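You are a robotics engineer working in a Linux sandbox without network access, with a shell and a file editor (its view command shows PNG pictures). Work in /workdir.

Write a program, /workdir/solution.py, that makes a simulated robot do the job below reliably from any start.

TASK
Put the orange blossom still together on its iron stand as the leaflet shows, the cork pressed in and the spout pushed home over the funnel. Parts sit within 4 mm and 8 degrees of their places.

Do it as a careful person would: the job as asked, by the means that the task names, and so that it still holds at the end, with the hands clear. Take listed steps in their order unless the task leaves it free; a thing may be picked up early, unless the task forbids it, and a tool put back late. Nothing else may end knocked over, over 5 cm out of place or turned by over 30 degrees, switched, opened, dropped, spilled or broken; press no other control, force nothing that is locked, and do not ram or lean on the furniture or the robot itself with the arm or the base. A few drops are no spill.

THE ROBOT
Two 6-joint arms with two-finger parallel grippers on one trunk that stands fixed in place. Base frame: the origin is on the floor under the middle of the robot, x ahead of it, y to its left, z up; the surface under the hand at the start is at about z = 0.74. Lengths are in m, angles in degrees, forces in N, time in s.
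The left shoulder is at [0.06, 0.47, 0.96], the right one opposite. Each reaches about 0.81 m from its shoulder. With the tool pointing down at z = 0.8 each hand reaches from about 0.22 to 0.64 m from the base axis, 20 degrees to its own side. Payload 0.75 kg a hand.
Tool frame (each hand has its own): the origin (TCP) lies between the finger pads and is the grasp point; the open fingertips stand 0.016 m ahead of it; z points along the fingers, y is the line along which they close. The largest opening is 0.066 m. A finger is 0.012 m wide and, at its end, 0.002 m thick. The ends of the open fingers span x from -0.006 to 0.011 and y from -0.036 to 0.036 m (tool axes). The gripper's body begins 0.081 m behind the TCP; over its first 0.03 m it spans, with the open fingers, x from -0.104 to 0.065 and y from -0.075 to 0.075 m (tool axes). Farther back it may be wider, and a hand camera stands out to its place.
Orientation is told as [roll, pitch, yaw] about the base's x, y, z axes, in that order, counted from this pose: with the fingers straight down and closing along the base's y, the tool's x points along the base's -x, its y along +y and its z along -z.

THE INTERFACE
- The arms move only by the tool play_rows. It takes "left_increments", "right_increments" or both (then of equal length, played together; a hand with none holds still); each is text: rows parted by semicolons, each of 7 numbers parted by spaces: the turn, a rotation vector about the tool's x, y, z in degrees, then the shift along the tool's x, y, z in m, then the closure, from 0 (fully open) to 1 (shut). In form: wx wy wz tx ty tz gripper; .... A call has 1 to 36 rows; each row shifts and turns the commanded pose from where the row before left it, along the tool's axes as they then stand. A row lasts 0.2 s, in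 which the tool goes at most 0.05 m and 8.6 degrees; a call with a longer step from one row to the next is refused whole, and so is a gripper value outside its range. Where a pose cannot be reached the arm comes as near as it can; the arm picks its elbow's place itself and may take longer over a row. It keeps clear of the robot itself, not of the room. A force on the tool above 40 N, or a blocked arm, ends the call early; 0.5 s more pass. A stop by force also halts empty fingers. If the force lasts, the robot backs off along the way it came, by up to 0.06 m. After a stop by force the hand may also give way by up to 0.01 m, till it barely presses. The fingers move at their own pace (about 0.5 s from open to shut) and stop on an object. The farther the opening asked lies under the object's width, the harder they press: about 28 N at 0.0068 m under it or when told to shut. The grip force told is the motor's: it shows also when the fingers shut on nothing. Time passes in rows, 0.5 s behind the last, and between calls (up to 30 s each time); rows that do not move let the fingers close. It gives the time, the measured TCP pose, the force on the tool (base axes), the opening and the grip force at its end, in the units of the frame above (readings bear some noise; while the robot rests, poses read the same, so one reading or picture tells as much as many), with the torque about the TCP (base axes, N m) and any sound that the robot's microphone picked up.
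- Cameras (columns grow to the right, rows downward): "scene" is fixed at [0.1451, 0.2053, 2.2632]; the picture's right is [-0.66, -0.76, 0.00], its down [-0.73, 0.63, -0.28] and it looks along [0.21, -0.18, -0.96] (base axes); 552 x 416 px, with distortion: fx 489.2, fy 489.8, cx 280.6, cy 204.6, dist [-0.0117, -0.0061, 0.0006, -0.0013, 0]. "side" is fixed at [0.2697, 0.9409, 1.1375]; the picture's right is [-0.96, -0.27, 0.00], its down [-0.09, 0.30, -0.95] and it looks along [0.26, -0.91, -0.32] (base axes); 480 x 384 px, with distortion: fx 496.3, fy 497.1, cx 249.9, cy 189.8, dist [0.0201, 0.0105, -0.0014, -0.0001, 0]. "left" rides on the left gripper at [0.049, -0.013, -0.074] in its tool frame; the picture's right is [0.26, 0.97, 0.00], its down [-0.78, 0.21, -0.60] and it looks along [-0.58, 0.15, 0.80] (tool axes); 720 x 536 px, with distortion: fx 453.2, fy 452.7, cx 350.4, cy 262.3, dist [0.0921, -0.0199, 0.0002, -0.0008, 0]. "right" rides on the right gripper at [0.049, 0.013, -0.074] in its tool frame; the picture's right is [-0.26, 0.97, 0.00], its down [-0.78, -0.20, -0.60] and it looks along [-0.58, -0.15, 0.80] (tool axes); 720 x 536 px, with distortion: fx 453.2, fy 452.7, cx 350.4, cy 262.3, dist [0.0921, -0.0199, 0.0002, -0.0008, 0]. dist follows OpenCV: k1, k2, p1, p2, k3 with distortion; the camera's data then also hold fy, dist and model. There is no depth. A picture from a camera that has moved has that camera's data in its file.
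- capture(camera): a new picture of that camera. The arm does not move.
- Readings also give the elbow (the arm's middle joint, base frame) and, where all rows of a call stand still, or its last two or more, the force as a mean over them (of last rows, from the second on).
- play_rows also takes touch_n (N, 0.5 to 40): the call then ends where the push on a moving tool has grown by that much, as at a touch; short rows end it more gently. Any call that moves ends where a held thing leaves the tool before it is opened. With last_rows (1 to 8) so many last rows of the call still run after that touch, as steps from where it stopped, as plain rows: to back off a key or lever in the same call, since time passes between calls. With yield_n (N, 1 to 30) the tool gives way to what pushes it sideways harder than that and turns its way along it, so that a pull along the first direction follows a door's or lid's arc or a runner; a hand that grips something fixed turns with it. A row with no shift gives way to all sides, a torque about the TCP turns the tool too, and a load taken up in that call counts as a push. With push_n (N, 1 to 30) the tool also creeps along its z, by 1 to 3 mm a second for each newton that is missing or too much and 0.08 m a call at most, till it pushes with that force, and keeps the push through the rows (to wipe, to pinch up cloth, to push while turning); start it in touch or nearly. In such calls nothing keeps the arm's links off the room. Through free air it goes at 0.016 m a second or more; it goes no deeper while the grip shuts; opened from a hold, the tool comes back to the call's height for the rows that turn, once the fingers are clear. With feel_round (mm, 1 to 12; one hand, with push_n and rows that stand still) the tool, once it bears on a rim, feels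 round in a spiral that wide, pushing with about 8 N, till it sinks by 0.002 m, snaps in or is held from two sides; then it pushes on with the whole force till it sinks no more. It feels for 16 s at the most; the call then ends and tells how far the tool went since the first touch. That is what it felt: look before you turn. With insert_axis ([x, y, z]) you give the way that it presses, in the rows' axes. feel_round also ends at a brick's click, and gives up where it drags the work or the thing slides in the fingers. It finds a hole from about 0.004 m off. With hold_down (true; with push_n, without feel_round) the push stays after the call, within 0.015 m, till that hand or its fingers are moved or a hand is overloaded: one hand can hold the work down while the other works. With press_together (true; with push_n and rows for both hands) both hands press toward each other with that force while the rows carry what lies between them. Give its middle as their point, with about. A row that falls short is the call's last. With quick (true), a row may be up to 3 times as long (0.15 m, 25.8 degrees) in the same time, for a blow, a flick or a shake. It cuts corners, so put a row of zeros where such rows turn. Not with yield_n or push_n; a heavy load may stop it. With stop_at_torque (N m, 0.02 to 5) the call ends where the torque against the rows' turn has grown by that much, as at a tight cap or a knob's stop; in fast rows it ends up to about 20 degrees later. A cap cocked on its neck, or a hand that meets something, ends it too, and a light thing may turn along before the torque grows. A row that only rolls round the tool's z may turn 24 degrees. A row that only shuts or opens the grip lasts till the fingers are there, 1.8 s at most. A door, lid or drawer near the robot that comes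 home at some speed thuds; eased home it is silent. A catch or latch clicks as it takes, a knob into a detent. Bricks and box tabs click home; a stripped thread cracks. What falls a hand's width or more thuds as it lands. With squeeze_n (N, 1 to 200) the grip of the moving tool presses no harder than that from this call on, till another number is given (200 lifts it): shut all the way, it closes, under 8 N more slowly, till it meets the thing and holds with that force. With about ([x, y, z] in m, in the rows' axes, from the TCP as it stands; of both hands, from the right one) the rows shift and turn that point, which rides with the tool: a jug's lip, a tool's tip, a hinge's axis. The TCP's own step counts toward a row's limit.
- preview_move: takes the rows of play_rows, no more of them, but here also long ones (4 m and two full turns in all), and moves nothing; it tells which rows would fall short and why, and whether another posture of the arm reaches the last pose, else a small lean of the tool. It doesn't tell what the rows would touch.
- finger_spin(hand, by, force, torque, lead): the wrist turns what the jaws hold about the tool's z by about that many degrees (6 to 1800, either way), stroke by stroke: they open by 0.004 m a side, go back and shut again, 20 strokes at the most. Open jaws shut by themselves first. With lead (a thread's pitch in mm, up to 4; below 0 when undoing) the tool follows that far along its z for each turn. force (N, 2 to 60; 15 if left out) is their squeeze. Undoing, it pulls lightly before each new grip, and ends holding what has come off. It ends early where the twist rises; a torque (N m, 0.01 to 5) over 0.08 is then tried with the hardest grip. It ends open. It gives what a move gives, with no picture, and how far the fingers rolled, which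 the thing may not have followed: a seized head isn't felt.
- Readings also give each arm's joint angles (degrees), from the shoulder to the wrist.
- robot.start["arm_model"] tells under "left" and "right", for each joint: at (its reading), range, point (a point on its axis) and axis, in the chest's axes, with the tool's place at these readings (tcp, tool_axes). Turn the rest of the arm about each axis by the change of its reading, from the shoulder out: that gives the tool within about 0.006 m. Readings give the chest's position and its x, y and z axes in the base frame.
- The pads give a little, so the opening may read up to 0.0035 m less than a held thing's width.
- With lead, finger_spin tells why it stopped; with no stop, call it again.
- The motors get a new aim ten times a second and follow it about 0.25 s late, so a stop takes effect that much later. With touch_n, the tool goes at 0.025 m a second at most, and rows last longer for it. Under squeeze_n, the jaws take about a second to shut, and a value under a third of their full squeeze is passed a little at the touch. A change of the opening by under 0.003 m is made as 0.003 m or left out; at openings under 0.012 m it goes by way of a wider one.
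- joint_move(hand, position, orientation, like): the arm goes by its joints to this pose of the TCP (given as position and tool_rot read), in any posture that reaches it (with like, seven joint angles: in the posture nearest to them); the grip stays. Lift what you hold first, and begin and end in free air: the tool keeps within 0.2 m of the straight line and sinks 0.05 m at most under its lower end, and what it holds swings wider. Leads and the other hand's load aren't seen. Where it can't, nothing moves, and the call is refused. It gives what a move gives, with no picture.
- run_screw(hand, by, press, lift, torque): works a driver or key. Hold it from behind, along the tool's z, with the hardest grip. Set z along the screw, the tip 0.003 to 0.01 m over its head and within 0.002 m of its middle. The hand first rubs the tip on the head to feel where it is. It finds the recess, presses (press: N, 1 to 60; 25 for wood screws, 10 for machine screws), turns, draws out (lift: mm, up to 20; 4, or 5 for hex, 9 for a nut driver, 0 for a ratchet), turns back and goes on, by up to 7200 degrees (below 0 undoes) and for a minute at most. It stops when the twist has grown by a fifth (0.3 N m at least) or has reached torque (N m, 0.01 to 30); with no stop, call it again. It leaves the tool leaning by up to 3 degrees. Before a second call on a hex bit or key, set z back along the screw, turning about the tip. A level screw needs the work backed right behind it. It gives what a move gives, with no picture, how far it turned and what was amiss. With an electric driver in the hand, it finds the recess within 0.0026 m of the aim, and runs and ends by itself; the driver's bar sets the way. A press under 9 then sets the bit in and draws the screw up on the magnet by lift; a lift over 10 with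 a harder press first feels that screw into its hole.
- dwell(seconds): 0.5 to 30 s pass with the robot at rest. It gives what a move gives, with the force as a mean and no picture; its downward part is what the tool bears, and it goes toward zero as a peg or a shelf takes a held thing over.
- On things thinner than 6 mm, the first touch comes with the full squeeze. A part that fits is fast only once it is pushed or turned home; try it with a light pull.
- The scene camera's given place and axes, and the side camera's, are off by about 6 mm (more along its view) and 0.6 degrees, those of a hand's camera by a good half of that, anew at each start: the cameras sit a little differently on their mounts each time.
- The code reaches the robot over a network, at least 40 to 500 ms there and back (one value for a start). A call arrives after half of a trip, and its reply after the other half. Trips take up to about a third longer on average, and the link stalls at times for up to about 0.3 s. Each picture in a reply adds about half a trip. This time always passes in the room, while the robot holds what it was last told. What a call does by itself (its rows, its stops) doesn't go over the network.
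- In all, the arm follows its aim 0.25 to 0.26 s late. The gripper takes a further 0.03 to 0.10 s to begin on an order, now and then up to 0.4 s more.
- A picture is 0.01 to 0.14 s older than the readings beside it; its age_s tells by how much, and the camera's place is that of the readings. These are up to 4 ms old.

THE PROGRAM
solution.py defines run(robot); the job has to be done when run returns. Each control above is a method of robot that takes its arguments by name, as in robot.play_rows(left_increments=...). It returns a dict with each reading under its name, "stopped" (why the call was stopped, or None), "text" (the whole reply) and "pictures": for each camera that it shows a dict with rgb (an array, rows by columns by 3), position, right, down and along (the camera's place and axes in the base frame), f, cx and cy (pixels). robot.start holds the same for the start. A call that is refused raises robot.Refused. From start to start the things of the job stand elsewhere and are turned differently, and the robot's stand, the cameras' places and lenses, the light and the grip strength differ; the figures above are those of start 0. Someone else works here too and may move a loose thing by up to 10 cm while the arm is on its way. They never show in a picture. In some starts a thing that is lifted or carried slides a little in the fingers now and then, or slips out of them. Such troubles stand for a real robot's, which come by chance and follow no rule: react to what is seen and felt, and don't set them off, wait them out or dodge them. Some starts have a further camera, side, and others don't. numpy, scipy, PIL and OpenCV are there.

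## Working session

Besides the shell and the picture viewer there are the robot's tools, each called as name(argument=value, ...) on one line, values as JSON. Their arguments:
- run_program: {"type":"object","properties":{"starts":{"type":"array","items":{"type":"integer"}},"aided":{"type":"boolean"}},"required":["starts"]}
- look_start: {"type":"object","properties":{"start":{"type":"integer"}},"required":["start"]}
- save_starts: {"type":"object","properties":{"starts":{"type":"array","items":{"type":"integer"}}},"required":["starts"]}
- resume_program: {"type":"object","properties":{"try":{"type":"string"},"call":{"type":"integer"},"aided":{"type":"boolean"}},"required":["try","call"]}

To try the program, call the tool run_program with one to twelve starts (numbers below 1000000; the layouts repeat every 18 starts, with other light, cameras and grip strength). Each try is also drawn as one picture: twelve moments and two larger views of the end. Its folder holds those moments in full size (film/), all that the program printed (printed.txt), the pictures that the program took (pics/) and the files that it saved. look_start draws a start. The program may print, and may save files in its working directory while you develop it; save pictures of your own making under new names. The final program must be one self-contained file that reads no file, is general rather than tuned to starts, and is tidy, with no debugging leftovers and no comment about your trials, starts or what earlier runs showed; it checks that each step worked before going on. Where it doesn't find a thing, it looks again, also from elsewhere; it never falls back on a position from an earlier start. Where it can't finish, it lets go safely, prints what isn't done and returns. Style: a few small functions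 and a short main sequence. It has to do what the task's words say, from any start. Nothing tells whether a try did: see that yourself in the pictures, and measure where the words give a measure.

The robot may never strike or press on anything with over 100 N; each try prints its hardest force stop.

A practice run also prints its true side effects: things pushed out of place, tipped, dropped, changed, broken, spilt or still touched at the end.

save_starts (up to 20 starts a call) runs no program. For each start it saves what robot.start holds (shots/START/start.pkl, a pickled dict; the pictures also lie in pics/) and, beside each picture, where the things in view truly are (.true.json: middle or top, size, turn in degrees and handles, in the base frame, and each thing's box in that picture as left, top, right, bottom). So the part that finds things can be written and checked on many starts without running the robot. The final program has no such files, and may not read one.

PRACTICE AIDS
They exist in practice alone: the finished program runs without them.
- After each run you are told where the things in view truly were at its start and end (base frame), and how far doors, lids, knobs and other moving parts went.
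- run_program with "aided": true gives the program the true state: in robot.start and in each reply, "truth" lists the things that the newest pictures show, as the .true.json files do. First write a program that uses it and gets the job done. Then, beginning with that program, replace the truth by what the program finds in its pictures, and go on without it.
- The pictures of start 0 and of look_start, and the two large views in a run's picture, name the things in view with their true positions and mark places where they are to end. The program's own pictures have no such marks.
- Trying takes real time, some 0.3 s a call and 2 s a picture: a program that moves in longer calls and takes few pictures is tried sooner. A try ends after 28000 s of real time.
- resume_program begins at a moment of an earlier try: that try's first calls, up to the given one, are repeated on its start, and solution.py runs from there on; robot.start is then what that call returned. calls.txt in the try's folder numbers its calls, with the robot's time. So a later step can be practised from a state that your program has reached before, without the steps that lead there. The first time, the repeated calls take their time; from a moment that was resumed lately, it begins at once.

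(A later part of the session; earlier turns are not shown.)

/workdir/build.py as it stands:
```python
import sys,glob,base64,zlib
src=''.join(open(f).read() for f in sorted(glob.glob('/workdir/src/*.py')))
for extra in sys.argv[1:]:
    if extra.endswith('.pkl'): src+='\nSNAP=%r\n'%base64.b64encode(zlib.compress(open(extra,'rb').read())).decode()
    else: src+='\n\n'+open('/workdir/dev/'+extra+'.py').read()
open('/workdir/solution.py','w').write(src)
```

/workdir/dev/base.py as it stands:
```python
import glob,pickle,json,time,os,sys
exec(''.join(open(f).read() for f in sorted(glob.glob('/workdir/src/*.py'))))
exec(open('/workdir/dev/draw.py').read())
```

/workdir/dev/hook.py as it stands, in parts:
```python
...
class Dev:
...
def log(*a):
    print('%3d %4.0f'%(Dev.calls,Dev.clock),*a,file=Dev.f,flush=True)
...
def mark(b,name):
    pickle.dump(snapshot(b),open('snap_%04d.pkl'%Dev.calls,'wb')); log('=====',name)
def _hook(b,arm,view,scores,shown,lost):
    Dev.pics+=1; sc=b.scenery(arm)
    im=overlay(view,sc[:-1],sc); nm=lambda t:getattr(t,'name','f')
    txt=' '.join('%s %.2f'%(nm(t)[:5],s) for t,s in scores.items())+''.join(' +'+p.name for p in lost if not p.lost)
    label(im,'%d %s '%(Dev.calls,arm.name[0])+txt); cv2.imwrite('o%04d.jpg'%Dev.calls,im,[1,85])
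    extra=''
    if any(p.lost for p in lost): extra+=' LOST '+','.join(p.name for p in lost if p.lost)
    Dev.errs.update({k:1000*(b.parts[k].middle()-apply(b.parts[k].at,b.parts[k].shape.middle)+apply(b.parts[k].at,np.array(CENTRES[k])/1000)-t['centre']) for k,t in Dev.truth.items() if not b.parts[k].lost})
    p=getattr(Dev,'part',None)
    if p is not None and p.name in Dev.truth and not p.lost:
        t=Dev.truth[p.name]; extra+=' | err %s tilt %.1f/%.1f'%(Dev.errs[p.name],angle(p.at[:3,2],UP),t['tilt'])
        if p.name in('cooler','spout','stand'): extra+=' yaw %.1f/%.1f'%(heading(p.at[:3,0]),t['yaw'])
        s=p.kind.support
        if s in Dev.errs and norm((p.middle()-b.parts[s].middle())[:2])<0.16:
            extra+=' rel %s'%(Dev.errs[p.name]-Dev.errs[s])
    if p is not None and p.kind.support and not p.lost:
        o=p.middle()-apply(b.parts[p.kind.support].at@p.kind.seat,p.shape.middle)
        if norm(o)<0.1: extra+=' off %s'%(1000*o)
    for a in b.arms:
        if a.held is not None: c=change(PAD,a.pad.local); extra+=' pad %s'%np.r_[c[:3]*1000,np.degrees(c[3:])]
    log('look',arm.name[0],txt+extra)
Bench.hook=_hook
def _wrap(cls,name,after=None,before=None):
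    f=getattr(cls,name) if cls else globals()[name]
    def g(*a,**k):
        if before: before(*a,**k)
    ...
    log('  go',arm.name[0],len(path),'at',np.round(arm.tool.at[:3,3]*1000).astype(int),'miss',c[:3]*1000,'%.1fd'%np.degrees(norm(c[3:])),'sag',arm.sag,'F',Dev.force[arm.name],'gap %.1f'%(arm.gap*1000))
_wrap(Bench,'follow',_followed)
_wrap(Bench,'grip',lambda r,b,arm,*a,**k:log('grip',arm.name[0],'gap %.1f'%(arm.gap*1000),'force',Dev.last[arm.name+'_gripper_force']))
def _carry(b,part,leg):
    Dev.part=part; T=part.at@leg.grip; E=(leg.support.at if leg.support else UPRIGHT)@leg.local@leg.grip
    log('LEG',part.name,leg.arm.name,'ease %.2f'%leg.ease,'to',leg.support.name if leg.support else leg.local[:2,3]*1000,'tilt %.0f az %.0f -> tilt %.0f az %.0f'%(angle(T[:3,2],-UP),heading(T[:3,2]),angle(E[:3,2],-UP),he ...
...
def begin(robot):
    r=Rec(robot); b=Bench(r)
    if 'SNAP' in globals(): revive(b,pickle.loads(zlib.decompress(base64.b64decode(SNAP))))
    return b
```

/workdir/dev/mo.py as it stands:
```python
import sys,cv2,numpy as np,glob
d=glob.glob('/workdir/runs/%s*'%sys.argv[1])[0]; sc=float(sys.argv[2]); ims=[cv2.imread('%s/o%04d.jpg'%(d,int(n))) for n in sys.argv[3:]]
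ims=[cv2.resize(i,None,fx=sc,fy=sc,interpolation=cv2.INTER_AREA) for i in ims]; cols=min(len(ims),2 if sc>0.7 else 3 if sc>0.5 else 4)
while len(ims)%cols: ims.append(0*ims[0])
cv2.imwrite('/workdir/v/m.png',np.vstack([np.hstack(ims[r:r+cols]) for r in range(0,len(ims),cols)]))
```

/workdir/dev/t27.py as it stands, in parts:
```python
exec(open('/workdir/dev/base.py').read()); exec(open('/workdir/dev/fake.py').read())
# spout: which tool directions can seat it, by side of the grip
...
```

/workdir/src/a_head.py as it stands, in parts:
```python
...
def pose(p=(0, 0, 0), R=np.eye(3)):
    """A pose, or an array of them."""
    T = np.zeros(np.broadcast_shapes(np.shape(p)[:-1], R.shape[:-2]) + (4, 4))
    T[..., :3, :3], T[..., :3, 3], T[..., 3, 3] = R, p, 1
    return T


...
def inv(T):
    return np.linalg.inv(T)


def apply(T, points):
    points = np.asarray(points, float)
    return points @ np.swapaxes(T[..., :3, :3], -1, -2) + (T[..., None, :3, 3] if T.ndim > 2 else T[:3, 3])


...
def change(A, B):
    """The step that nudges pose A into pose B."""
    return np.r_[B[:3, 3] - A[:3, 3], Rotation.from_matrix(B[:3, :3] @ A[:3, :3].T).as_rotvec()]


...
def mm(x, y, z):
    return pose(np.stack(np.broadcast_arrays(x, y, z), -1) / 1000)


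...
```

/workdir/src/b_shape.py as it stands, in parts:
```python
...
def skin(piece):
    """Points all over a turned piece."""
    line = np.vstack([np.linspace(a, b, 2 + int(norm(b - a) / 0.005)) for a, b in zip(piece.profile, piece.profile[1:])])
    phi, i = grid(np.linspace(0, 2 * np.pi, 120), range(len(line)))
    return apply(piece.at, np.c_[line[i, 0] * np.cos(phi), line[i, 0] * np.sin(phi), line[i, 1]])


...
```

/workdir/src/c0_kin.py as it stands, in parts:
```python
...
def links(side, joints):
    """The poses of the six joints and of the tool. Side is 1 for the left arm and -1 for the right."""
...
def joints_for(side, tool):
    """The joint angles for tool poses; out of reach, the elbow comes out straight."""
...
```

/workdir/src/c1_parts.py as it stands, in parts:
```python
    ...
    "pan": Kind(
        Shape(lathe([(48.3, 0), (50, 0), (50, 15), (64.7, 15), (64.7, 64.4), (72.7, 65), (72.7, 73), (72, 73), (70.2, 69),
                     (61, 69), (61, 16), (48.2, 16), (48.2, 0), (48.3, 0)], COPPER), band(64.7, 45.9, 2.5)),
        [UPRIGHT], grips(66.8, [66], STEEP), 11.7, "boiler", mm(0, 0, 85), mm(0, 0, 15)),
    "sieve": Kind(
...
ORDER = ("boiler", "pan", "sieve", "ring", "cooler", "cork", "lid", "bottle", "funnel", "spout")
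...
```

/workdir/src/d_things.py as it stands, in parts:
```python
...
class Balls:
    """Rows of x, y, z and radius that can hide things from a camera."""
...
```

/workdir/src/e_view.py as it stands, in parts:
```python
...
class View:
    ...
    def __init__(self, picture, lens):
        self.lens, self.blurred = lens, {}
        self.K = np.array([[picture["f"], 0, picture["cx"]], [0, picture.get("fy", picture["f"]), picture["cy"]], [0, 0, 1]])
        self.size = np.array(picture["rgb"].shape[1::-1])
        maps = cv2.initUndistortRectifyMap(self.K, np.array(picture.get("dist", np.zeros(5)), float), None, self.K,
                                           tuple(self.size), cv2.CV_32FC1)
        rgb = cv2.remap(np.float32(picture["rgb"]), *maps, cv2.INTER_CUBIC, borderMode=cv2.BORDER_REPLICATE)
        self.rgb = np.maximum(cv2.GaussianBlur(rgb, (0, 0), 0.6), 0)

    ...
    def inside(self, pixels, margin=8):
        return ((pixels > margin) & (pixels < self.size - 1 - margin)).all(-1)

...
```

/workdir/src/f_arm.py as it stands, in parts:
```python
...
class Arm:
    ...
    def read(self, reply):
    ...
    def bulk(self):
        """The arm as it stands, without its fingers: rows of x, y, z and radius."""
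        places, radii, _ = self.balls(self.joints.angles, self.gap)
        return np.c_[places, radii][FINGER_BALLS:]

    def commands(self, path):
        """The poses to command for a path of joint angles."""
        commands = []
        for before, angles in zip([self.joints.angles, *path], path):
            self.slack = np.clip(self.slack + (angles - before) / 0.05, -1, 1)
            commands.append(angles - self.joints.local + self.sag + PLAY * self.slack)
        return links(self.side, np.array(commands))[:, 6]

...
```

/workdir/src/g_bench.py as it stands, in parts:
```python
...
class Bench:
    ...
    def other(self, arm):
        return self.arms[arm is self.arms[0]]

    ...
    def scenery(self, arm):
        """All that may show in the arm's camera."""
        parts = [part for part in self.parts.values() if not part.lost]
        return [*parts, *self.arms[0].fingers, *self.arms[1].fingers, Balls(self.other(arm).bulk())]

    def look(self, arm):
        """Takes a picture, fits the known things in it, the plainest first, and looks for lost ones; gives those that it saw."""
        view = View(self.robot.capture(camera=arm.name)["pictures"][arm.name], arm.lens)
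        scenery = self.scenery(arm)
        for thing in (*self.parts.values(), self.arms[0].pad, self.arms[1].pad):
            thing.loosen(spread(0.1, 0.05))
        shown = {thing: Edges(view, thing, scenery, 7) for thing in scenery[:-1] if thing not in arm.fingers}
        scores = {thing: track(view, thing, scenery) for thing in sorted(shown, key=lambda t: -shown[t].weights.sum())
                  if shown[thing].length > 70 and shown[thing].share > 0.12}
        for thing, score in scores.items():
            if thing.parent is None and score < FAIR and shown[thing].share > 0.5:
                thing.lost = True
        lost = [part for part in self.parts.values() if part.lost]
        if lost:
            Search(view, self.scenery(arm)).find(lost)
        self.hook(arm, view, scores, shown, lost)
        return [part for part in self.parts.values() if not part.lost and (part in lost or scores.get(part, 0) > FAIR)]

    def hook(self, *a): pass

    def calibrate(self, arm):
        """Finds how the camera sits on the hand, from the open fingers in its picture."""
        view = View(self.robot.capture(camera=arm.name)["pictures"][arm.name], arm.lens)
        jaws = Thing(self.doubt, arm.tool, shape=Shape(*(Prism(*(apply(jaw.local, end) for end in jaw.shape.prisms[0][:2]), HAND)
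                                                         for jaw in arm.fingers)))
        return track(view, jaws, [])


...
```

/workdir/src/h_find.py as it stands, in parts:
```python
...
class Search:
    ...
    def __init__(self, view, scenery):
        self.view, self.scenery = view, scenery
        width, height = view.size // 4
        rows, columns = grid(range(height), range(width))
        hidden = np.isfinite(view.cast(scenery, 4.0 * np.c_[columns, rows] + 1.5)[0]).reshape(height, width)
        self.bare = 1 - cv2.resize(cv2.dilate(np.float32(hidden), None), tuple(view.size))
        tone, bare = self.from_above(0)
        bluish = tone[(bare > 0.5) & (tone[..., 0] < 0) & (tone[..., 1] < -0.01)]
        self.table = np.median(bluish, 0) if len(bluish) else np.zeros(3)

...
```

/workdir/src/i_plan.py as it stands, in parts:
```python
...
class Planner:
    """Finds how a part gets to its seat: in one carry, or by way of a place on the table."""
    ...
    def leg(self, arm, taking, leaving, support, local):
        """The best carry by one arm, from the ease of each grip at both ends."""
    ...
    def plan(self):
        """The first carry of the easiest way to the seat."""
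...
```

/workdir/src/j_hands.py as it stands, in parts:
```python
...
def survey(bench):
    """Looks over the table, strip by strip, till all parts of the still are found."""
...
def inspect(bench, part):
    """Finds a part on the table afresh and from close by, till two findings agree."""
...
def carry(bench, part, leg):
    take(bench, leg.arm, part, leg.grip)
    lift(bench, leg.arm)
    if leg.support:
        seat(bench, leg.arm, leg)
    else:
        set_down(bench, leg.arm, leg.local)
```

```bash
cd /workdir && cat > dev/ed.py <<'E'
def sub(f,a,b):
    f='/workdir/'+f; s=open(f).read(); assert s.count(a)==1,(f,s.count(a),a); open(f,'w').write(s.replace(a,b))
E
python3 - <<'E'
exec(open('/workdir/dev/ed.py').read())
sub('src/e_view.py','''        self.K = np.array([[picture["f"], 0, picture["cx"]], [0, picture.get("fy", picture["f"]), picture["cy"]], [0, 0, 1]])
        self.size = np.array(picture["rgb"].shape[1::-1])
        maps = cv2.initUndistortRectifyMap(self.K, np.array(picture.get("dist", np.zeros(5)), float), None, self.K,
                                           tuple(self.size), cv2.CV_32FC1)
''','''        K = np.array([[picture["f"], 0, picture["cx"]], [0, picture.get("fy", picture["f"]), picture["cy"]], [0, 0, 1]])
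        distortion, self.size = np.array(picture.get("dist", np.zeros(5)), float), picture["rgb"].shape[1::-1]
        self.K = cv2.getOptimalNewCameraMatrix(K, distortion, self.size, 0)[0]
        maps = cv2.initUndistortRectifyMap(K, distortion, None, self.K, self.size, cv2.CV_32FC1)
''')
sub('src/e_view.py','(pixels < self.size - 1 - margin)','(pixels + 1 + margin < self.size)')
sub('src/h_find.py','width, height = view.size // 4','width, height = np.array(view.size) // 4')
sub('src/h_find.py','tuple(view.size))','view.size)')
sub('src/f_arm.py','''    def commands(self, path):''','''    def knuckles(self):
        """The fingers' roots, which hide part of the hand's own view."""
        y = self.gap / 2 + np.arange(0.018, 0.05, 0.007)
        return np.array([(*apply(self.tool.at, (0.017, y, -0.049)), 0.012) for y in (*y, *-y)])

    def commands(self, path):''')
sub('src/g_bench.py','Balls(self.other(arm).bulk())]','Balls(np.vstack([self.other(arm).bulk(), arm.knuckles()]))]')
sub('src/g_bench.py','if shown[thing].length > 70 and shown[thing].share > 0.12}','if shown[thing].length > (70 if shown[thing].share > 0.12 else 250)}')
sub('src/c1_parts.py','(50, 15), (64.7, 15), (64.7, 64.4)','(50, 12), (59, 12), (64.7, 22), (64.7, 64.4)')
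sub('src/c1_parts.py','"boiler", mm(0, 0, 85), mm(0, 0, 15)','"boiler", mm(0, 0, 88), mm(0, 0, 12)')
sub('dev/hook.py',"    log('look',arm.name[0],txt+extra)","""    log('look',arm.name[0],txt+extra)
    pic=Dev.last['pictures'][arm.name]; cam=pose(pic['position'],np.c_[pic['right'],pic['down'],pic['along']])
    Dev.tape.append(('look',Dev.calls,arm.name,view.lens.at,{k:p.at for k,p in b.parts.items() if not p.lost},[f.at for a in b.arms for f in a.fingers],sc[-1].balls,
        {k:v for k,v in pic.items() if k!='rgb'},cam,links(arm.side,arm.joints.read)[6],{nm(t):s for t,s in scores.items()},Dev.truth,[a.held and a.held.name for a in b.arms]))
    cv2.imwrite('r%04d.png'%Dev.calls,pic['rgb'][:,:,::-1])""")
sub('dev/hook.py',"_wrap(Bench,'follow',_followed)","""_wrap(Bench,'follow',_followed)
def _played(r,b,paths,**k):
    for a,p in paths.items(): Dev.tape.append(('play',Dev.calls,a.name,joints_for(a.side,a.aim),a.joints.read.copy(),np.array(p)-a.joints.local,a.held and a.held.name,Dev.force[a.name],Dev.clock))
_wrap(Bench,'play',_played)""")
sub('dev/hook.py',"; log('=====',name)","; log('=====',name); pickle.dump(Dev.tape,open('tape.pkl','wb'))")
E
cat > dev/x4.py <<'E'
def run(robot):
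    b=begin(robot)
    try:
        for a in b.arms: b.calibrate(a)
        survey(b); b.surveyed=True
        b.top=ConvexHull(np.vstack([p.skin() for p in b.parts.values() if not p.lost])[:,:2]).equations
        for name in ORDER:
            if name in('cork','spout'): continue
            p=Dev.part=b.parts[name]
            for _ in range(3):
                inspect(b,p); leg=Planner(b,p).plan(); carry(b,p,leg)
                if leg.support: break
    except Exception: log(traceback.format_exc())
    mark(b,'end')
E
python3 build.py draw hook x4
```

```text
(no output)
```

run_program(starts=[17,13], aided=true)

```text
start 17: the program ran to its end; ended at 746 s after 449 calls; force stops 0; side effects: none; picture: runs/015_start17/film.png
truly, at the start (base frame, m): iron stand middle [0.504, -0.019, 0.748], turned -93.0 degrees; copper boiler middle [0.44, 0.438, 0.79], turned 18.0 degrees; blossom pan middle [0.686, 0.383, 0.776], turned 161.0 degrees; sieve disc middle [0.323, 0.169, 0.755], turned 120.0 degrees; cork ring middle [0.489, 0.241, 0.745], turned 178.0 degrees; copper cooler middle [0.623, -0.396, 0.792], turned 169.0 degrees; copper lid middle [0.407, -0.457, 0.765], turned -75.0 degrees; blossom water bottle middle [0.498, -0.262, 0.792], turned 95.0 degrees; tin funnel middle [0.654, -0.138, 0.763], turned -144.0 degrees; spout pipe middle [0.329, -0.027, 0.748], turned -82.0 degrees; cork stopper middle [0.344, -0.318, 0.753], turned 179.0 degrees; stopper block middle [0.335, -0.2, 0.749], turned -90.0 degrees; funnel block middle [0.345, -0.115, 0.751], turned -90.0 degrees
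truly, at the end (base frame, m): iron stand middle [0.504, -0.019, 0.748], turned -93.0 degrees; copper boiler middle [0.51, 0.04, 0.795], turned 104.0 degrees; blossom pan middle [0.509, 0.04, 0.869], turned 111.0 degrees; sieve disc middle [0.51, 0.039, 0.864], turned 12.0 degrees; cork ring middle [0.51, 0.04, 0.907], turned -119.0 degrees; copper cooler middle [0.51, 0.035, 0.947], turned -95.0 degrees; copper lid middle [0.511, 0.038, 1.018], turned -102.0 degrees; blossom water bottle middle [0.499, -0.109, 0.797], turned 79.0 degrees; tin funnel middle [0.423, -0.009, 0.763], turned -85.0 degrees; spout pipe middle [0.329, -0.027, 0.748], turned -82.0 degrees; cork stopper middle [0.344, -0.318, 0.753], turned 179.0 degrees; funnel block middle [0.345, -0.115, 0.751], turned -90.0 degrees; stopper block middle [0.335, -0.2, 0.749], turned -90.0 degrees; leaflet middle [0.832, -0.024, 0.873], turned -93.0 degrees

start 13: the program ran to its end; ended at 60 s after 21 calls; force stops 0; side effects: none; picture: runs/015_start13/film.png
truly, at the start (base frame, m): iron stand middle [0.563, 0.093, 0.748], turned 76.0 degrees; copper boiler middle [0.434, 0.581, 0.79], turned -154.0 degrees; blossom pan middle [0.664, 0.519, 0.776], turned -138.0 degrees; sieve disc middle [0.382, 0.354, 0.755], turned -55.0 degrees; cork ring middle [0.591, 0.322, 0.745], turned -1.0 degrees; copper cooler middle [0.629, -0.338, 0.792], turned 118.0 degrees; copper lid middle [0.382, -0.372, 0.765], turned -135.0 degrees; blossom water bottle middle [0.397, -0.18, 0.792], turned -127.0 degrees; tin funnel middle [0.412, -0.043, 0.763], turned 87.0 degrees; spout pipe middle [0.344, 0.095, 0.748], turned -112.0 degrees; cork stopper middle [0.525, -0.081, 0.753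], turned 137.0 degrees; stopper block middle [0.335, -0.1, 0.749], turned -90.0 degrees; funnel block middle [0.345, -0.015, 0.751], turned -90.0 degrees
truly, at the end (base frame, m): iron stand middle [0.563, 0.093, 0.748], turned 76.0 degrees; copper boiler middle [0.43, 0.668, 0.79], turned -158.0 degrees; blossom pan middle [0.664, 0.519, 0.776], turned -138.0 degrees; sieve disc middle [0.382, 0.354, 0.755], turned -55.0 degrees; cork ring middle [0.591, 0.322, 0.745], turned -1.0 degrees; copper cooler middle [0.629, -0.338, 0.792], turned 118.0 degrees; copper lid middle [0.382, -0.372, 0.765], turned -135.0 degrees; blossom water bottle middle [0.397, -0.18, 0.792], turned -127.0 degrees; tin funnel middle [0.412, -0.043, 0.763], turned 87.0 degrees; spout pipe middle [0.344, 0.095, 0.748], turned -112.0 degrees; cork stopper middle [0.525, -0.081, 0.753], turned 137.0 degrees; rose petal tin middle [0.88, 0.62, 0.805], turned -65.0 degrees
```

```bash
cd /workdir; tail -n 22 runs/015_start13/log.txt | cut -c1-200 | grep -v '^  *[~F]'; echo; grep -v ' go ' runs/015_start17/log.txt | awk '/=====/{if(p)print p; p=""; print; next} /look/{p=$0; next} {if(p)print p; p=""; print}' | grep -v '===== \(inspect\|take\|lift\)' | sed -n '20,$p' | cut -c1-215
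```

```text
 19   56 ===== take
 20   60   go l 8 at [ 454  530  892] miss [ 1.5 -1.7  2. ] 0.8d sag [ 0.4 -0.4  0.1 -2.   0.1  1.9] F [-5.6 -0.2  1.2] gap 31.0
 21   60 look l boile 0.06 pan 0.77 | err [  5.1 -82.9  -0.3] tilt 0.2/0.0
 21   60 Traceback (most recent call last):
    inspect(b,p); leg=Planner(b,p).plan(); carry(b,p,leg)
    r=f(*a,**k)
    take(bench, leg.arm, part, leg.grip)
    r=f(*a,**k)
    sight(bench, arm, part)
    raise Trouble(f"the {part.name} isn't where it was")
<run_path>.Trouble: the boiler isn't where it was

 21   60 ===== end

153  258 grip l gap 22.5 force 0.0
156  260 look l pan 0.73 coole 0.78 cork  0.79 spout 0.87 funne 0.85 cork 0.84 | err [ 7.6 -3.   0.1] tilt 0.1/0.0 rel [ 1.1 -0.7  0.5] off [ 0.5 -0.8 -0. ]
159  272 look l stand 0.73 spout 0.89 +sieve | err [ 6.3 -1.4  0.4] tilt 0.0/0.0
159  272 LEG sieve left ease 0.84 to pan tilt 25 az 90 -> tilt 25 az -14
166  288 look l sieve 0.85 | err [ 6.3 -1.5  0.4] tilt 0.1/0.0
172  296 grip l gap 20.7 force 33.0
174  298 look l sieve 0.64 | err [ 6.   0.  -1.1] tilt 0.7/1.0 pad [-2.8  0.1  0.7  0.9 -0.5 -0.4]
174  298 ===== seat
210  352 look r pan 0.71 f 0.24 f 0.39 funne 0.69 | err [ 8.2 -2.1  0.7] tilt 0.3/0.0 rel [ 0.1  0.3  1. ] off [ 1.2 -0.7  1. ] pad [-1.7  0.2 -1.6  0.2  0.  -0.3]
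210  352 ===== let_go
212  355 grip l gap 32.7 force 0.0
215  358 look l pan 0.70 sieve 0.56 | err [ 6.9 -2.9 -0.4] tilt 1.1/0.0 rel [-0.7 -0.3 -0.3] off [ 0.3 -0.2 -0.3]
218  371 look l  +ring | err [ 6.9 -3.1  0. ] tilt 0.1/0.0
218  371 LEG ring left ease 1.00 to pan tilt 20 az -179 -> tilt 20 az -113
222  377 look l ring 0.81 | err [ 7.2 -2.7  0. ] tilt 0.1/0.0
225  382 grip l gap 5.3 force 33.0
228  385 look l ring 0.88 | err [ 7.3 -3.  -1. ] tilt 1.2/1.0 pad [ 2.7  0.6 -0.1 -0.9 -0.   4.9]
228  385 ===== seat
244  414 look r pan 0.62 ring 0.85 f 0.76 f 0.47 funne 0.71 | err [ 7.2 -3.5 -0. ] tilt 0.3/0.0 rel [-0.7 -0.7 -0.3] off [ 0.2  0.3  0.2] pad [ 2.9  0.5 -0.2 -0.5 -0.1  5.2]
244  414 ===== let_go
246  417 grip l gap 19.1 force 0.0
249  420 look l sieve 0.73 pan 0.50 ring 0.83 | err [ 6.2 -3.   0. ] tilt 0.0/0.0 rel [-1.6  0.5 -0.1] off [-0.7  0.5  0.4]
252  433 look r funne 0.74 bottl 0.77 +cooler | err [ 5.6 -4.   0.5] tilt 0.1/0.0 yaw 168.8/169.0
252  433 LEG cooler right ease 0.46 to pan tilt 40 az -81 -> tilt 40 az 15
256  444 look r coole 0.76 lid 0.89 | err [ 6.  -4.1  0.6] tilt 0.2/0.0 yaw 168.9/169.0
262  451 grip r gap 4.4 force 32.9
265  454 look r coole 0.55 lid 0.90 | err [ 4.5 -5.1 -0.5] tilt 2.4/2.0 yaw 167.8/166.0 pad [-1.8 -0.7  1.4  2.3  0.3  0.2]
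265  454 ===== seat
308  506 look l coole 0.82 pan 0.62 f 0.53 f 0.70 funne 0.78 ring 0.84 | err [ 8.5 -3.5 -0.1] tilt 0.8/1.0 yaw -96.0/-96.0 rel [ 0.4 -0.6  0.5] off [ 0.6 -0.3  1.4] pad [ 1.2 -0.6 -1.3  4.3  0.2  2. ]
308  506 ===== let_go
310  510 grip r gap 14.5 force 0.0
313  513 look r coole 0.80 | err [ 7.8 -3.8  0.2] tilt 0.5/0.0 yaw -95.7/-95.0 rel [-0.3 -1.   0.8] off [-0.1 -0.8  0.7]
316  527 look r  +lid | err [ 6.5 -1.7 -0. ] tilt 0.1/0.0
316  527 LEG lid right ease 1.00 to cooler tilt 50 az 92 -> tilt 50 az 64
321  540 look r lid 0.81 coole 0.82 pan 0.71 stand 0.81 bottl 0.85 f 0.80 funne 0.83 boile 0.78 cork 0.87 f 0.56 cork  0.73 | err [ 6.8 -4.3 -0.1] tilt 0.1/0.0
325  546 grip r gap 20.9 force 33.5
327  548 look r lid 0.69 coole 0.82 pan 0.74 cork  0.82 cork 0.87 boile 0.82 funne 0.65 bottl 0.78 | err [ 7.2 -4.2 -0.1] tilt 0.5/0.0 pad [-0.3 -0.2  0.4  0.  -0.1 -0.1]
327  548 ===== seat
355  588 look l lid 0.71 f 0.48 coole 0.76 f 0.06 | err [ 8.2 -2.1  1.1] tilt 0.2/0.0 rel [-0.1  0.5  0.2] off [-0.6 -0.5  0.7] pad [ 0.2 -0.1 -0.2  0.1 -0.2  0. ]
355  588 ===== let_go
357  591 grip r gap 32.2 force 0.9
360  594 look r lid 0.69 | err [ 8.8 -1.2  0.8] tilt 0.3/0.0 rel [ 0.2  1.1  0.1] off [ 0.6 -1.   0.6]
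363  604 look r stand 0.68 pan 0.74 funne 0.68 funne 0.71 coole 0.73 cork  0.81 boile 0.82 spout 0.86 +bottle | err [ 7.2 -2.8  0. ] tilt 0.0/0.0
363  604 LEG bottle right ease 1.00 to stand tilt 20 az 90 -> tilt 20 az 67
368  616 look r bottl 0.78 cork  0.82 | err [ 6.7 -2.8  0.6] tilt 0.4/0.0
372  621 grip r gap 23.0 force 32.9
375  624 look r bottl 0.80 cork  0.86 | err [ 7.1 -3.4  0.9] tilt 0.8/0.0 pad [ 0.4  0.1 -0.5  0.1 -0.5  0.1]
375  624 ===== seat
400  663 look l stand 0.83 funne 0.84 bottl 0.76 funne 0.65 cork  0.86 f 0.83 | err [ 8.9 -2.8 -0.1] tilt 0.3/1.0 rel [ 1.1  0.2  0.3] off [ 0.2  0.2  1.5] pad [-0.3 -0.   0.3 -1.5  0.1  3. ]
400  663 ===== let_go
402  666 grip r gap 34.0 force 0.2
405  668 look r bottl 0.79 stand 0.74 spout 0.83 funne 0.79 f 0.16 | err [ 8.5 -2.8 -1.1] tilt 4.6/0.0 rel [ 0.5  0.  -0.8] off [ 0.7 -0.1  0.3]
408  684 look r  +funnel | err [ 8.2 -3.6 -0.1] tilt 0.4/0.0 rel [-0.4 -0.9  1. ]
408  684 LEG funnel right ease 0.79 to bottle tilt 40 az 20 -> tilt 38 az 12
412  696 look r funne 0.84 | err [ 7.4 -2.7 -0.1] tilt 0.4/0.0 rel [-1.2  0.2  0.8]
418  703 grip r gap 51.1 force 32.7
420  705 look r funne 0.86 | err [ 7.2 -2.6 -0.5] tilt 0.8/1.0 rel [-1.5  0.3  0.4] pad [ 2.8  0.2 -0.8 -0.1 -0.2 -0.1]
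420  705 ===== seat
444  738 look l stand 0.59 coole 0.69 f 0.52 pan 0.69 funne 0.66 lid 0.80 boile 0.62 bottl 0.72 f 0.61 | err [ 7.9 -2.8 -1.1] tilt 3.6/3.0 rel [ 0.2 -0.   0.6] off [  4.4   1.5  14.5] pad [ 2.3  0.2 -0.   0.7  0.7 -
444  738 ===== let_go
446  742 SOUND heard thud
446  742 grip r gap 62.1 force 0.2
449  745 look r funne 0.11 stand 0.70 pan 0.69 funne 0.84 boile 0.67 coole 0.63 bottl 0.89 spout 0.78 cork  0.82 | err [  90.4 -103.   108.2] tilt 3.2/180.0 rel [  82.8 -100.2  109.9] off [  4.3   2.1  14.7]
449  745 ===== end
```

```bash
cd /workdir && L=runs/015_start17/log.txt; awk '$1>=60 && $1<=90' $L | sed 's/look \(.\) .*| /look \1 /' | cut -c1-170; echo; awk '$1>=428 && $1<=445' $L | sed 's/look \(.\) .*| /look \1 /' | cut -c1-170; python3 dev/mo.py 015_start17 1 437 444 438 313
```

```text
 60  140   go l 1 at [ 473    6  866] miss [ 2.7  1.5  1.7] 0.4d sag [ 0.1 -1.1 -0.3 -0.  -0.  -0.5] F [ 2.5 -1.6 -1.6] gap 3.0
 61  140 look r err [ 7.5 -2.6  0. ] tilt 0.7/1.0 rel [ 0.8  0.4 -0.2] off [  3.1   1.7  18.5] pad [-0.9  0.1 -0.6  2.6 -0.1 -0.5]
 62  140 look l err [ 7.4 -2.5 -0.2] tilt 0.6/1.0 rel [ 0.7  0.6 -0.4] off [  3.1   1.9  18.3] pad [-1.   0.1 -0.5  2.6 -0.1 -0.4]
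 63  142   go l 1 at [ 469    4  863] miss [-1.2 -0.5 -1.4] 0.3d sag [-0.  -1.1 -0.5 -0.1  0.2 -0.2] F [-2.8  2.9 -3.4] gap 3.0
 64  143   go l 1 at [ 469    6  864] miss [-0.6  0.9 -0.8] 0.3d sag [ 0.  -1.  -0.7 -0.3  0.  -0.1] F [-5.2  6.  -5. ] gap 3.0
 65  144   go l 1 at [ 470    6  864] miss [ 0.4  1.3 -0.3] 0.3d sag [ 0.1 -1.  -0.8 -0.1 -0.1 -0.3] F [-3.6  4.8 -4. ] gap 3.0
 66  145   go l 1 at [ 469    2  865] miss [-0.8 -2.4  0.4] 0.5d sag [-0.  -1.1 -0.7 -0.5  0.2 -0.1] F [-5.7  6.4 -4.1] gap 3.0
 67  146   go l 1 at [ 469    6  865] miss [-0.6  1.   0.7] 0.6d sag [-0.1 -1.1 -0.3 -0.2 -0.6 -0.3] F [-5.2  6.4 -5.5] gap 3.0
 68  146 look r err [ 7.1 -2.   0. ] tilt 0.8/1.0 rel [ 0.5  0.9 -0.2] off [-0.1  1.2 19.6] pad [-1.1  0.1 -0.5  2.6 -0.2 -0.5]
 69  146 look l err [ 6.8 -2.1 -1. ] tilt 0.7/1.0 rel [ 0.2  0.8 -1.1] off [-0.4  1.1 19.5] pad [-1.1  0.1 -0.5  2.6 -0.1 -0.6]
 70  148   go l 1 at [ 471    2  867] miss [ 1.5 -2.5  3.2] 0.9d sag [-0.1 -1.  -0.1 -0.2 -0.1 -0.7] F [-1.2  0.5 -2.2] gap 3.0
 71  149   go l 1 at [ 468    6  864] miss [-1.4  0.9  0. ] 0.7d sag [-0.1 -1.   0.  -0.4 -0.7 -0.1] F [-1.   1.1 -1.5] gap 3.0
 72  149   go l 1 at [ 470    4  865] miss [ 0.1 -0.6  0.8] 0.2d sag [-0.1 -1.   0.1 -0.4 -0.7 -0.2] F [-2.5  2.7 -1.8] gap 3.0
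 73  150   go l 1 at [ 471    6  864] miss [ 1.1  0.6 -0.5] 0.2d sag [-0.  -1.  -0.1 -0.3 -0.3 -0.3] F [-1.9  2.  -2. ] gap 3.0
 74  151   go l 1 at [ 470    6  863] miss [ 0.3  0.8 -1.2] 0.2d sag [-0.  -0.9 -0.3 -0.1 -0.1 -0.4] F [-4.9  5.8 -4.3] gap 3.0
 75  151 look r err [ 7.5 -2.5 -0.5] tilt 0.6/1.0 rel [ 0.9  0.3 -0.6] off [  0.3   0.6  16.1] pad [-1.1  0.1 -0.5  2.6 -0.1 -0.6]
 76  151 look l err [ 7.  -2.6 -0.5] tilt 0.6/1.0 rel [ 0.3  0.3 -0.6] off [-0.2  0.7 16.1] pad [-1.1  0.1 -0.5  2.6 -0.  -0.6]
 77  153   go l 1 at [ 468    4  863] miss [-1.4 -0.7 -1.2] 0.6d sag [-0.  -1.1 -0.1 -0.7 -0.5  0. ] F [-1.5  1.1 -6. ] gap 3.0
 78  154   go l 1 at [ 470    5  863] miss [ 0.5 -0.2 -1.2] 0.2d sag [ 0.  -1.3 -0.  -0.7 -0.3  0.3] F [ 5.8 -8.2 -3.9] gap 3.0
 79  155   go l 1 at [ 470    8  859] miss [-0.3  2.9 -4.9] 0.7d sag [ 0.1 -1.4 -0.8 -0.3 -0.  -0.3] F [ 4.3 -4.3 -5.3] gap 3.0
 80  156   go l 1 at [ 467    6  860] miss [-2.4  0.6 -3.9] 0.5d sag [-0.1 -1.5 -1.2 -0.2  0.  -0.7] F [ 0.9 -0.5 -6.8] gap 3.0
 81  157   go l 1 at [ 470    4  867] miss [ 0.3 -0.8  2.4] 0.4d sag [-0.1 -1.6 -0.7 -0.4 -0.4 -0.2] F [-0.3 -0.4 -6.9] gap 3.0
 82  158   go l 4 at [ 473    3  865] miss [ 3.3 -2.5  9.5] 1.3d sag [-0.  -1.  -0.1 -0.2 -0.3 -0. ] F [ 2.  -2.7 -2. ] gap 3.0
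 83  160   go l 6 at [ 469    6  847] miss [-0.9  1.   0.3] 0.5d sag [ 0.  -0.8 -0.5 -0.5 -0.3 -0.3] F [-7.   8.1 -2.7] gap 3.0
 84  161   go l 1 at [ 471    4  848] miss [ 1.4 -0.9  2.7] 0.3d sag [ 0.  -0.8  0.1 -0.3 -0.6 -0.4] F [-7.6  8.  -2.8] gap 3.0
 85  161 look r err [ 6.  -2.3 -0.6] tilt 0.4/1.0 rel [-0.6  0.6 -0.6] off [ 0.8 -1.1  2.1] pad [-1.1  0.1 -0.5  2.6 -0.  -0.6]
 85  161 ===== let_go
 87  164 grip l gap 14.0 force 0.1
 88  167   go l 11 at [ 460   16  900] miss [ 1.2  1.2 -7.3] 1.1d sag [-0.  -1.1 -0.1 -0.   0.1  0.1] F [ 7.  -8.2 -2.1] gap 14.0
 89  167 look r err [ 6.  -2.5 -0.6] tilt 0.3/0.0 rel [-0.7  0.4 -0.6] off [ 1.7 -0.3  0.2]
 90  167 look l err [ 6.5 -2.4 -0.4] tilt 0.3/0.0 rel [-0.2  0.6 -0.6] off [ 2.2 -0.1  0.2]
 90  167 ===== inspect

428  724 look l err [ 7.7 -2.7 -0.8] tilt 4.8/5.0 rel [-0.3  0.   0.6] off [  1.    1.3  25.5] pad [ 2.3  0.1 -0.1  0.4  1.1 -0.4]
429  724 look r err [ 8.5 -3.3 -0.6] tilt 4.6/5.0 rel [ 0.8 -0.6  0.9] off [  2.    0.7  25.7] pad [ 2.4  0.1 -0.2  0.6  0.8 -0.6]
430  726   go r 1 at [ 503 -118  898] miss [ 0.4  0.1  1.6] 0.3d sag [ 0.  -0.5  0.6 -0.4 -0.3  0.8] F [ 1.1  0.4  1.3] gap 51.1
431  727   go r 1 at [ 502 -118  895] miss [-0.2  0.3 -1.2] 0.2d sag [-0.1 -0.6  0.6 -0.1 -0.3  0.4] F [ 0.1 -1.6  1.4] gap 51.1
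432  727 look l err [ 8.1 -2.7 -0.4] tilt 4.0/4.0 rel [ 0.3  0.1  1.1] off [ 0.5 -0.9 16.9] pad [ 2.3  0.1 -0.1  0.7  0.8 -0.5]
433  727 look r err [ 8.  -2.9 -0.1] tilt 4.0/4.0 rel [ 0.3 -0.2  1.4] off [ 0.6 -1.2 17.3] pad [ 2.4  0.2 -0.2  0.7  0.6 -0.7]
434  729   go r 1 at [ 502 -118  894] miss [-0.4 -0.7 -1.9] 0.4d sag [-0.  -0.7  0.4 -0.1 -0.1  0.7] F [-3.5 -5.5  0.5] gap 51.1
435  730   go r 1 at [ 501 -116  896] miss [-1.5  1.1 -0.3] 0.5d sag [-0.4 -0.8  0.4  0.4 -0.5 -0.3] F [-0.8 -2.  -2. ] gap 51.1
436  731   go r 1 at [ 501 -117  895] miss [-1.1 -0.1 -1. ] 0.5d sag [-0.4 -0.9  0.6 -0.2 -0.9  0.2] F [-0.1  0.8 -1. ] gap 51.1
437  731   go r 1 at [ 503 -117  896] miss [ 1.   0.5  0.4] 0.3d sag [-0.4 -0.9  0.7  0.1 -0.7 -0.1] F [ 3.4  4.6 -0.6] gap 51.1
438  732   go r 1 at [ 502 -118  895] miss [ 0.2 -0.1 -0.5] 0.1d sag [-0.3 -1.   0.7  0.1 -0.6 -0. ] F [ 2.   3.1 -1.6] gap 51.1
439  732 look l err [ 8.2 -3.5 -0.8] tilt 4.0/4.0 rel [ 0.5 -0.7  0.9] off [ 0.8 -1.  17.7] pad [ 2.3  0.2 -0.1  0.7  0.7 -0.6]
440  732 look r err [ 8.4 -2.7 -0.5] tilt 3.9/4.0 rel [ 0.8  0.1  1.2] off [ 1.  -1.2 18. ] pad [ 2.4  0.2 -0.2  0.7  0.6 -0.8]
441  735   go r 3 at [ 503 -117  892] miss [ 1.9 -0.1  5.1] 0.7d sag [-0.1 -0.5  0.7 -0.1 -0.2  0.6] F [ 1.8  0.6  4.1] gap 51.1
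442  736   go r 5 at [ 505 -116  892] miss [  4.    0.7  12.9] 1.6d sag [ 0.1  0.7  0.8  0.7  0.   0.5] F [-2.7 -3.9 11.8] gap 51.1
443  738   go r 6 at [ 505 -115  892] miss [  4.2   1.   15.3] 1.6d sag [ 0.2  1.9  1.2  1.  -0.   0.8] F [-2.2 -4.3 19.8] gap 51.1
444  738 look l err [ 7.9 -2.8 -1.1] tilt 3.6/3.0 rel [ 0.2 -0.   0.6] off [  4.4   1.5  14.5] pad [ 2.3  0.2 -0.   0.7  0.7 -0.7]
444  738 ===== let_go[ WARN:0@0.017] global loadsave.cpp:275 findDecoder imread_('/workdir/runs/015_start17/o0437.jpg'): can't open/read file: check file path/integrity
[ WARN:0@0.022] global loadsave.cpp:275 findDecoder imread_('/workdir/runs/015_start17/o0438.jpg'): can't open/read file: check file path/integrity
Traceback (most recent call last):
  File "/workdir/dev/mo.py", line 3, in <module>
    ims=[cv2.resize(i,None,fx=sc,fy=sc,interpolation=cv2.INTER_AREA) for i in ims]; cols=min(len(ims),2 if sc>0.7 else 3 if sc>0.5 else 4)
         ~~~~~~~~~~^^^^^^^^^^^^^^^^^^^^^^^^^^^^^^^^^^^^^^^^^^^^^^^^^
cv2.error: OpenCV(4.12.0) /io/opencv/modules/imgproc/src/resize.cpp:4208: error: (-215:Assertion failed) !ssize.empty() in function 'resize'
```

```bash
cd /workdir && python3 dev/mo.py 015_start17 1 439 444 440 405
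```

```text
(no output)
```

View /workdir/v/m.png

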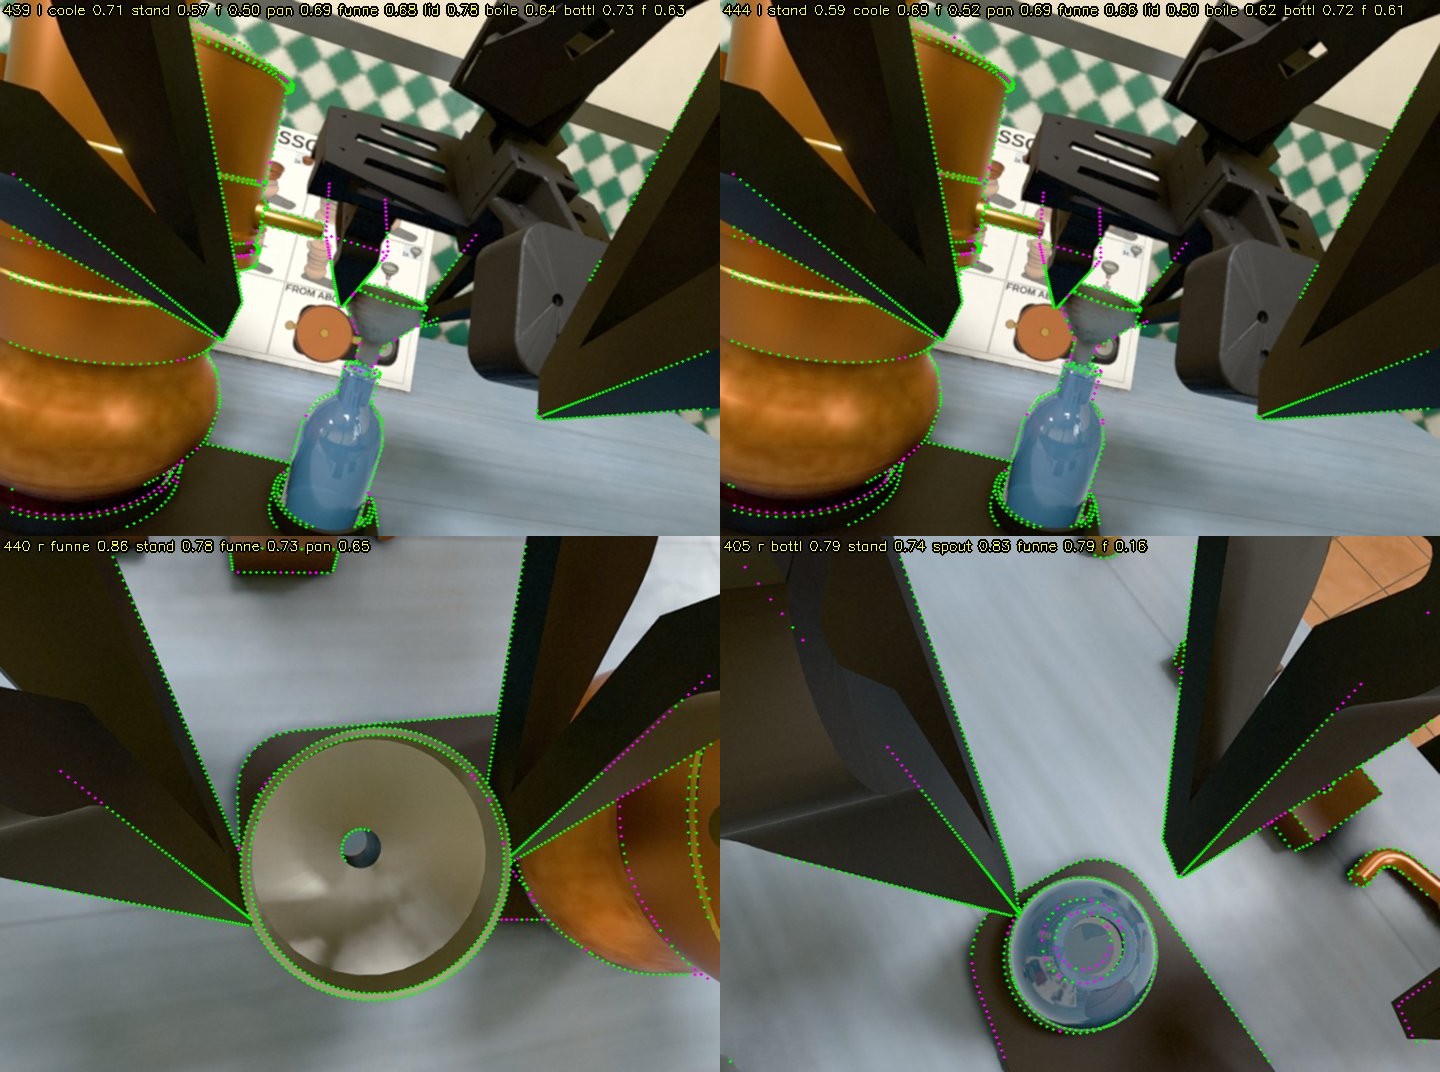

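```bash
cd /workdir && cat > dev/t28.py <<'E'
exec(open('/workdir/dev/base.py').read())
np.set_printoptions(precision=2,suppress=True,linewidth=200,sign=' ',floatmode='fixed')
T=pickle.load(open('/workdir/runs/015_start17/tape.pkl','rb'))
last={}
lo,hi=int(sys.argv[1]),int(sys.argv[2])
for t in T:
    if t[0]=='play':
        _,c,n,cmd,read,path,held,F,clock=t
        if n in last and lo<=c<=hi: print(c,n[0],(held or '-')[:4],'dcmd',cmd-last[n][0],'moved',read-last[n][1],'cmd-read',cmd-read)
        last[n]=cmd,read
D=[]
for t in T:
    if t[0]=='look':
        s=1 if t[2]=='left' else -1
        D.append((t[1],t[2],inv(t[9])@t[8]))
for n in('left','right'):
    M=[d[2] for d in D if d[1]==n]; E=np.array([change(M[0],m) for m in M]); E-=np.median(E,0); E[:,:3]*=1000; E[:,3:]=np.degrees(E[:,3:])
    print(n,'creep rms',E.std(0),'max',abs(E).max(0))
E
python3 dev/t28.py 44 84
```

```text
44 l boil dcmd [-0.37  1.64  2.82  0.06 -3.62 -1.10] moved [-0.15  1.44  3.06 -0.07 -3.87 -0.74] cmd-read [-0.32 -0.29  1.35 -0.19 -1.12 -0.81]
46 r - dcmd [  46.75    1.80   -7.96 -118.35   10.72  201.44] moved [  47.16    2.12   -7.70 -118.72   11.25  201.68] cmd-read [-0.29  0.37 -0.68  0.65 -0.71 -0.31]
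49 l boil dcmd [-0.27 -1.57  1.76  0.80 -2.18 -0.59] moved [-0.42  0.16  1.76  0.75 -2.16 -1.22] cmd-read [-0.17 -2.02  1.35 -0.14 -1.15 -0.17]
50 l boil dcmd [ 0.39 -0.14 -0.06 -0.49 -0.02  0.93] moved [ 0.00 -0.03  0.25 -0.06 -0.28  0.53] cmd-read [ 0.22 -2.13  1.04 -0.58 -0.88  0.23]
51 l boil dcmd [ 0.15 -0.10 -0.82 -0.13  0.57  0.10] moved [ 0.07  0.06  0.24 -0.21 -0.00  0.27] cmd-read [ 0.30 -2.29 -0.02 -0.50 -0.31  0.06]
52 l boil dcmd [ 0.08 -0.17 -0.51  0.30  0.27 -0.47] moved [ 0.24 -0.11 -0.23 -0.08  0.22 -0.03] cmd-read [ 0.14 -2.35 -0.30 -0.12 -0.26 -0.37]
53 l boil dcmd [-0.40 -0.06 -0.28  0.22  0.06 -0.14] moved [-0.06  0.04 -0.20  0.13 -0.13 -0.01] cmd-read [-0.19 -2.45 -0.38 -0.03 -0.07 -0.50]
56 l boil dcmd [-0.14  1.33 -0.45  0.18  0.57 -0.15] moved [-0.27 -0.05 -0.03  0.54  0.12 -0.16] cmd-read [-0.07 -1.08 -0.80 -0.39  0.38 -0.49]
57 l boil dcmd [ 0.37  0.48 -0.42 -0.66  0.45  0.03] moved [ 0.12 -0.06 -0.21 -0.57  0.41 -0.10] cmd-read [ 0.19 -0.54 -1.01 -0.49  0.42 -0.36]
58 l boil dcmd [ 0.01  0.18 -0.21  0.50  0.04  0.38] moved [ 0.21  0.11 -0.39 -0.06  0.42  0.49] cmd-read [-0.01 -0.47 -0.83  0.08  0.04 -0.47]
59 l boil dcmd [-0.44  0.07  0.78  0.26 -0.68 -0.69] moved [-0.20  0.03 -0.09  0.47 -0.24 -0.50] cmd-read [-0.26 -0.42  0.04 -0.14 -0.40 -0.65]
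60 l boil dcmd [-0.00  0.04  0.27 -0.52 -0.14  0.42] moved [-0.20 -0.13  0.34 -0.51 -0.36  0.08] cmd-read [-0.05 -0.26 -0.02 -0.15 -0.18 -0.32]
63 l boil dcmd [ 0.48  0.11 -0.75  0.56  0.54  0.27] moved [ 0.33  0.13  0.07  0.36  0.04  0.02] cmd-read [ 0.10 -0.28 -0.84  0.05  0.32 -0.08]
64 l boil dcmd [-0.28 -0.35 -0.22 -0.41  0.20  0.25] moved [-0.13 -0.05 -0.07  0.05  0.33  0.12] cmd-read [-0.05 -0.57 -1.00 -0.41  0.19  0.06]
65 l boil dcmd [ 0.17  0.36 -0.15 -0.16 -0.43  0.13] moved [-0.02 -0.00 -0.06 -0.28 -0.04  0.32] cmd-read [ 0.14 -0.21 -1.09 -0.28 -0.20 -0.13]
66 l boil dcmd [ 0.15  0.03 -0.09  0.42 -0.09 -0.49] moved [ 0.18  0.08 -0.17  0.46 -0.39 -0.41] cmd-read [ 0.11 -0.25 -1.01 -0.33  0.10 -0.21]
67 l boil dcmd [-0.35 -0.70  0.55 -0.65  0.60  0.52] moved [-0.05  0.04 -0.33 -0.60  1.18  0.45] cmd-read [-0.18 -0.99 -0.13 -0.37 -0.48 -0.14]
70 l boil dcmd [-0.10  0.73  0.41  0.75 -0.89 -0.91] moved [-0.05 -0.03  0.04  0.44 -1.09 -0.19] cmd-read [-0.23 -0.23  0.24 -0.06 -0.28 -0.86]
71 l boil dcmd [-0.04  0.10  0.24  0.00  0.80 -0.42] moved [-0.04  0.08  0.15  0.17  1.11 -0.99] cmd-read [-0.23 -0.21  0.33 -0.23 -0.59 -0.30]
72 l boil dcmd [ 0.01  0.01  0.10 -0.48 -0.92  0.87] moved [ 0.02 -0.01  0.02 -0.12 -0.68  0.61] cmd-read [-0.23 -0.19  0.40 -0.59 -0.83 -0.04]
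73 l boil dcmd [-0.02  0.02  0.08 -0.07  0.22 -0.16] moved [-0.09  0.00  0.27 -0.21 -0.28  0.04] cmd-read [-0.17 -0.17  0.21 -0.45 -0.33 -0.23]
74 l boil dcmd [ 0.26  0.02 -0.79  0.44  0.47 -0.26] moved [ 0.05  0.00  0.07 -0.04  0.13  0.05] cmd-read [ 0.04 -0.15 -0.65  0.02  0.01 -0.54]
77 l boil dcmd [-0.13 -1.37 -0.10  0.22  0.01 -0.10] moved [-0.04  0.12 -0.31  0.74  0.33 -0.52] cmd-read [-0.05 -1.63 -0.44 -0.50 -0.30 -0.12]
78 l boil dcmd [ 0.00 -0.51  0.81 -0.83 -0.62  0.73] moved [-0.03 -0.01  0.11 -0.51 -0.44  0.17] cmd-read [-0.02 -2.13  0.26 -0.82 -0.48  0.44]
79 l boil dcmd [ 0.10 -0.18  0.10 -0.02  0.42  0.26] moved [-0.02 -0.12  0.82 -0.41 -0.17  0.85] cmd-read [ 0.10 -2.19 -0.46 -0.43  0.12 -0.15]
80 l boil dcmd [ 0.14 -0.07 -1.32  0.68  0.29 -0.89] moved [ 0.22  0.04 -0.26  0.27  0.23 -0.23] cmd-read [ 0.02 -2.30 -1.52 -0.01  0.18 -0.81]
81 l boil dcmd [-0.40 -0.11 -0.46  0.11  0.06 -0.36] moved [-0.18 -0.05 -1.03  0.31  0.54 -0.82] cmd-read [-0.19 -2.36 -0.95 -0.21 -0.30 -0.35]
82 l boil dcmd [ 0.08  2.09  1.89 -0.53 -2.05  0.79] moved [-0.01 -0.03  0.71 -0.38 -1.91  0.31] cmd-read [-0.10 -0.24  0.23 -0.36 -0.44  0.13]
83 l boil dcmd [ 0.13  1.04  1.15  0.43 -0.94  0.20] moved [-0.03  0.78  1.56  0.40 -0.96  0.43] cmd-read [ 0.06  0.02 -0.18 -0.33 -0.42 -0.11]
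84 l boil dcmd [ 0.17  0.35 -0.91 -0.60 -0.18 -0.52] moved [ 0.07  0.40 -0.88 -0.44  0.13 -0.07] cmd-read [ 0.16 -0.03 -0.21 -0.49 -0.72 -0.55]
left creep rms [ 0.65  0.85  0.52  0.04  0.05  0.03] max [ 1.69  2.40  1.57  0.12  0.21  0.11]
right creep rms [ 0.32  0.38  0.24  0.04  0.05  0.03] max [ 0.84  1.04  0.73  0.10  0.20  0.14]
```

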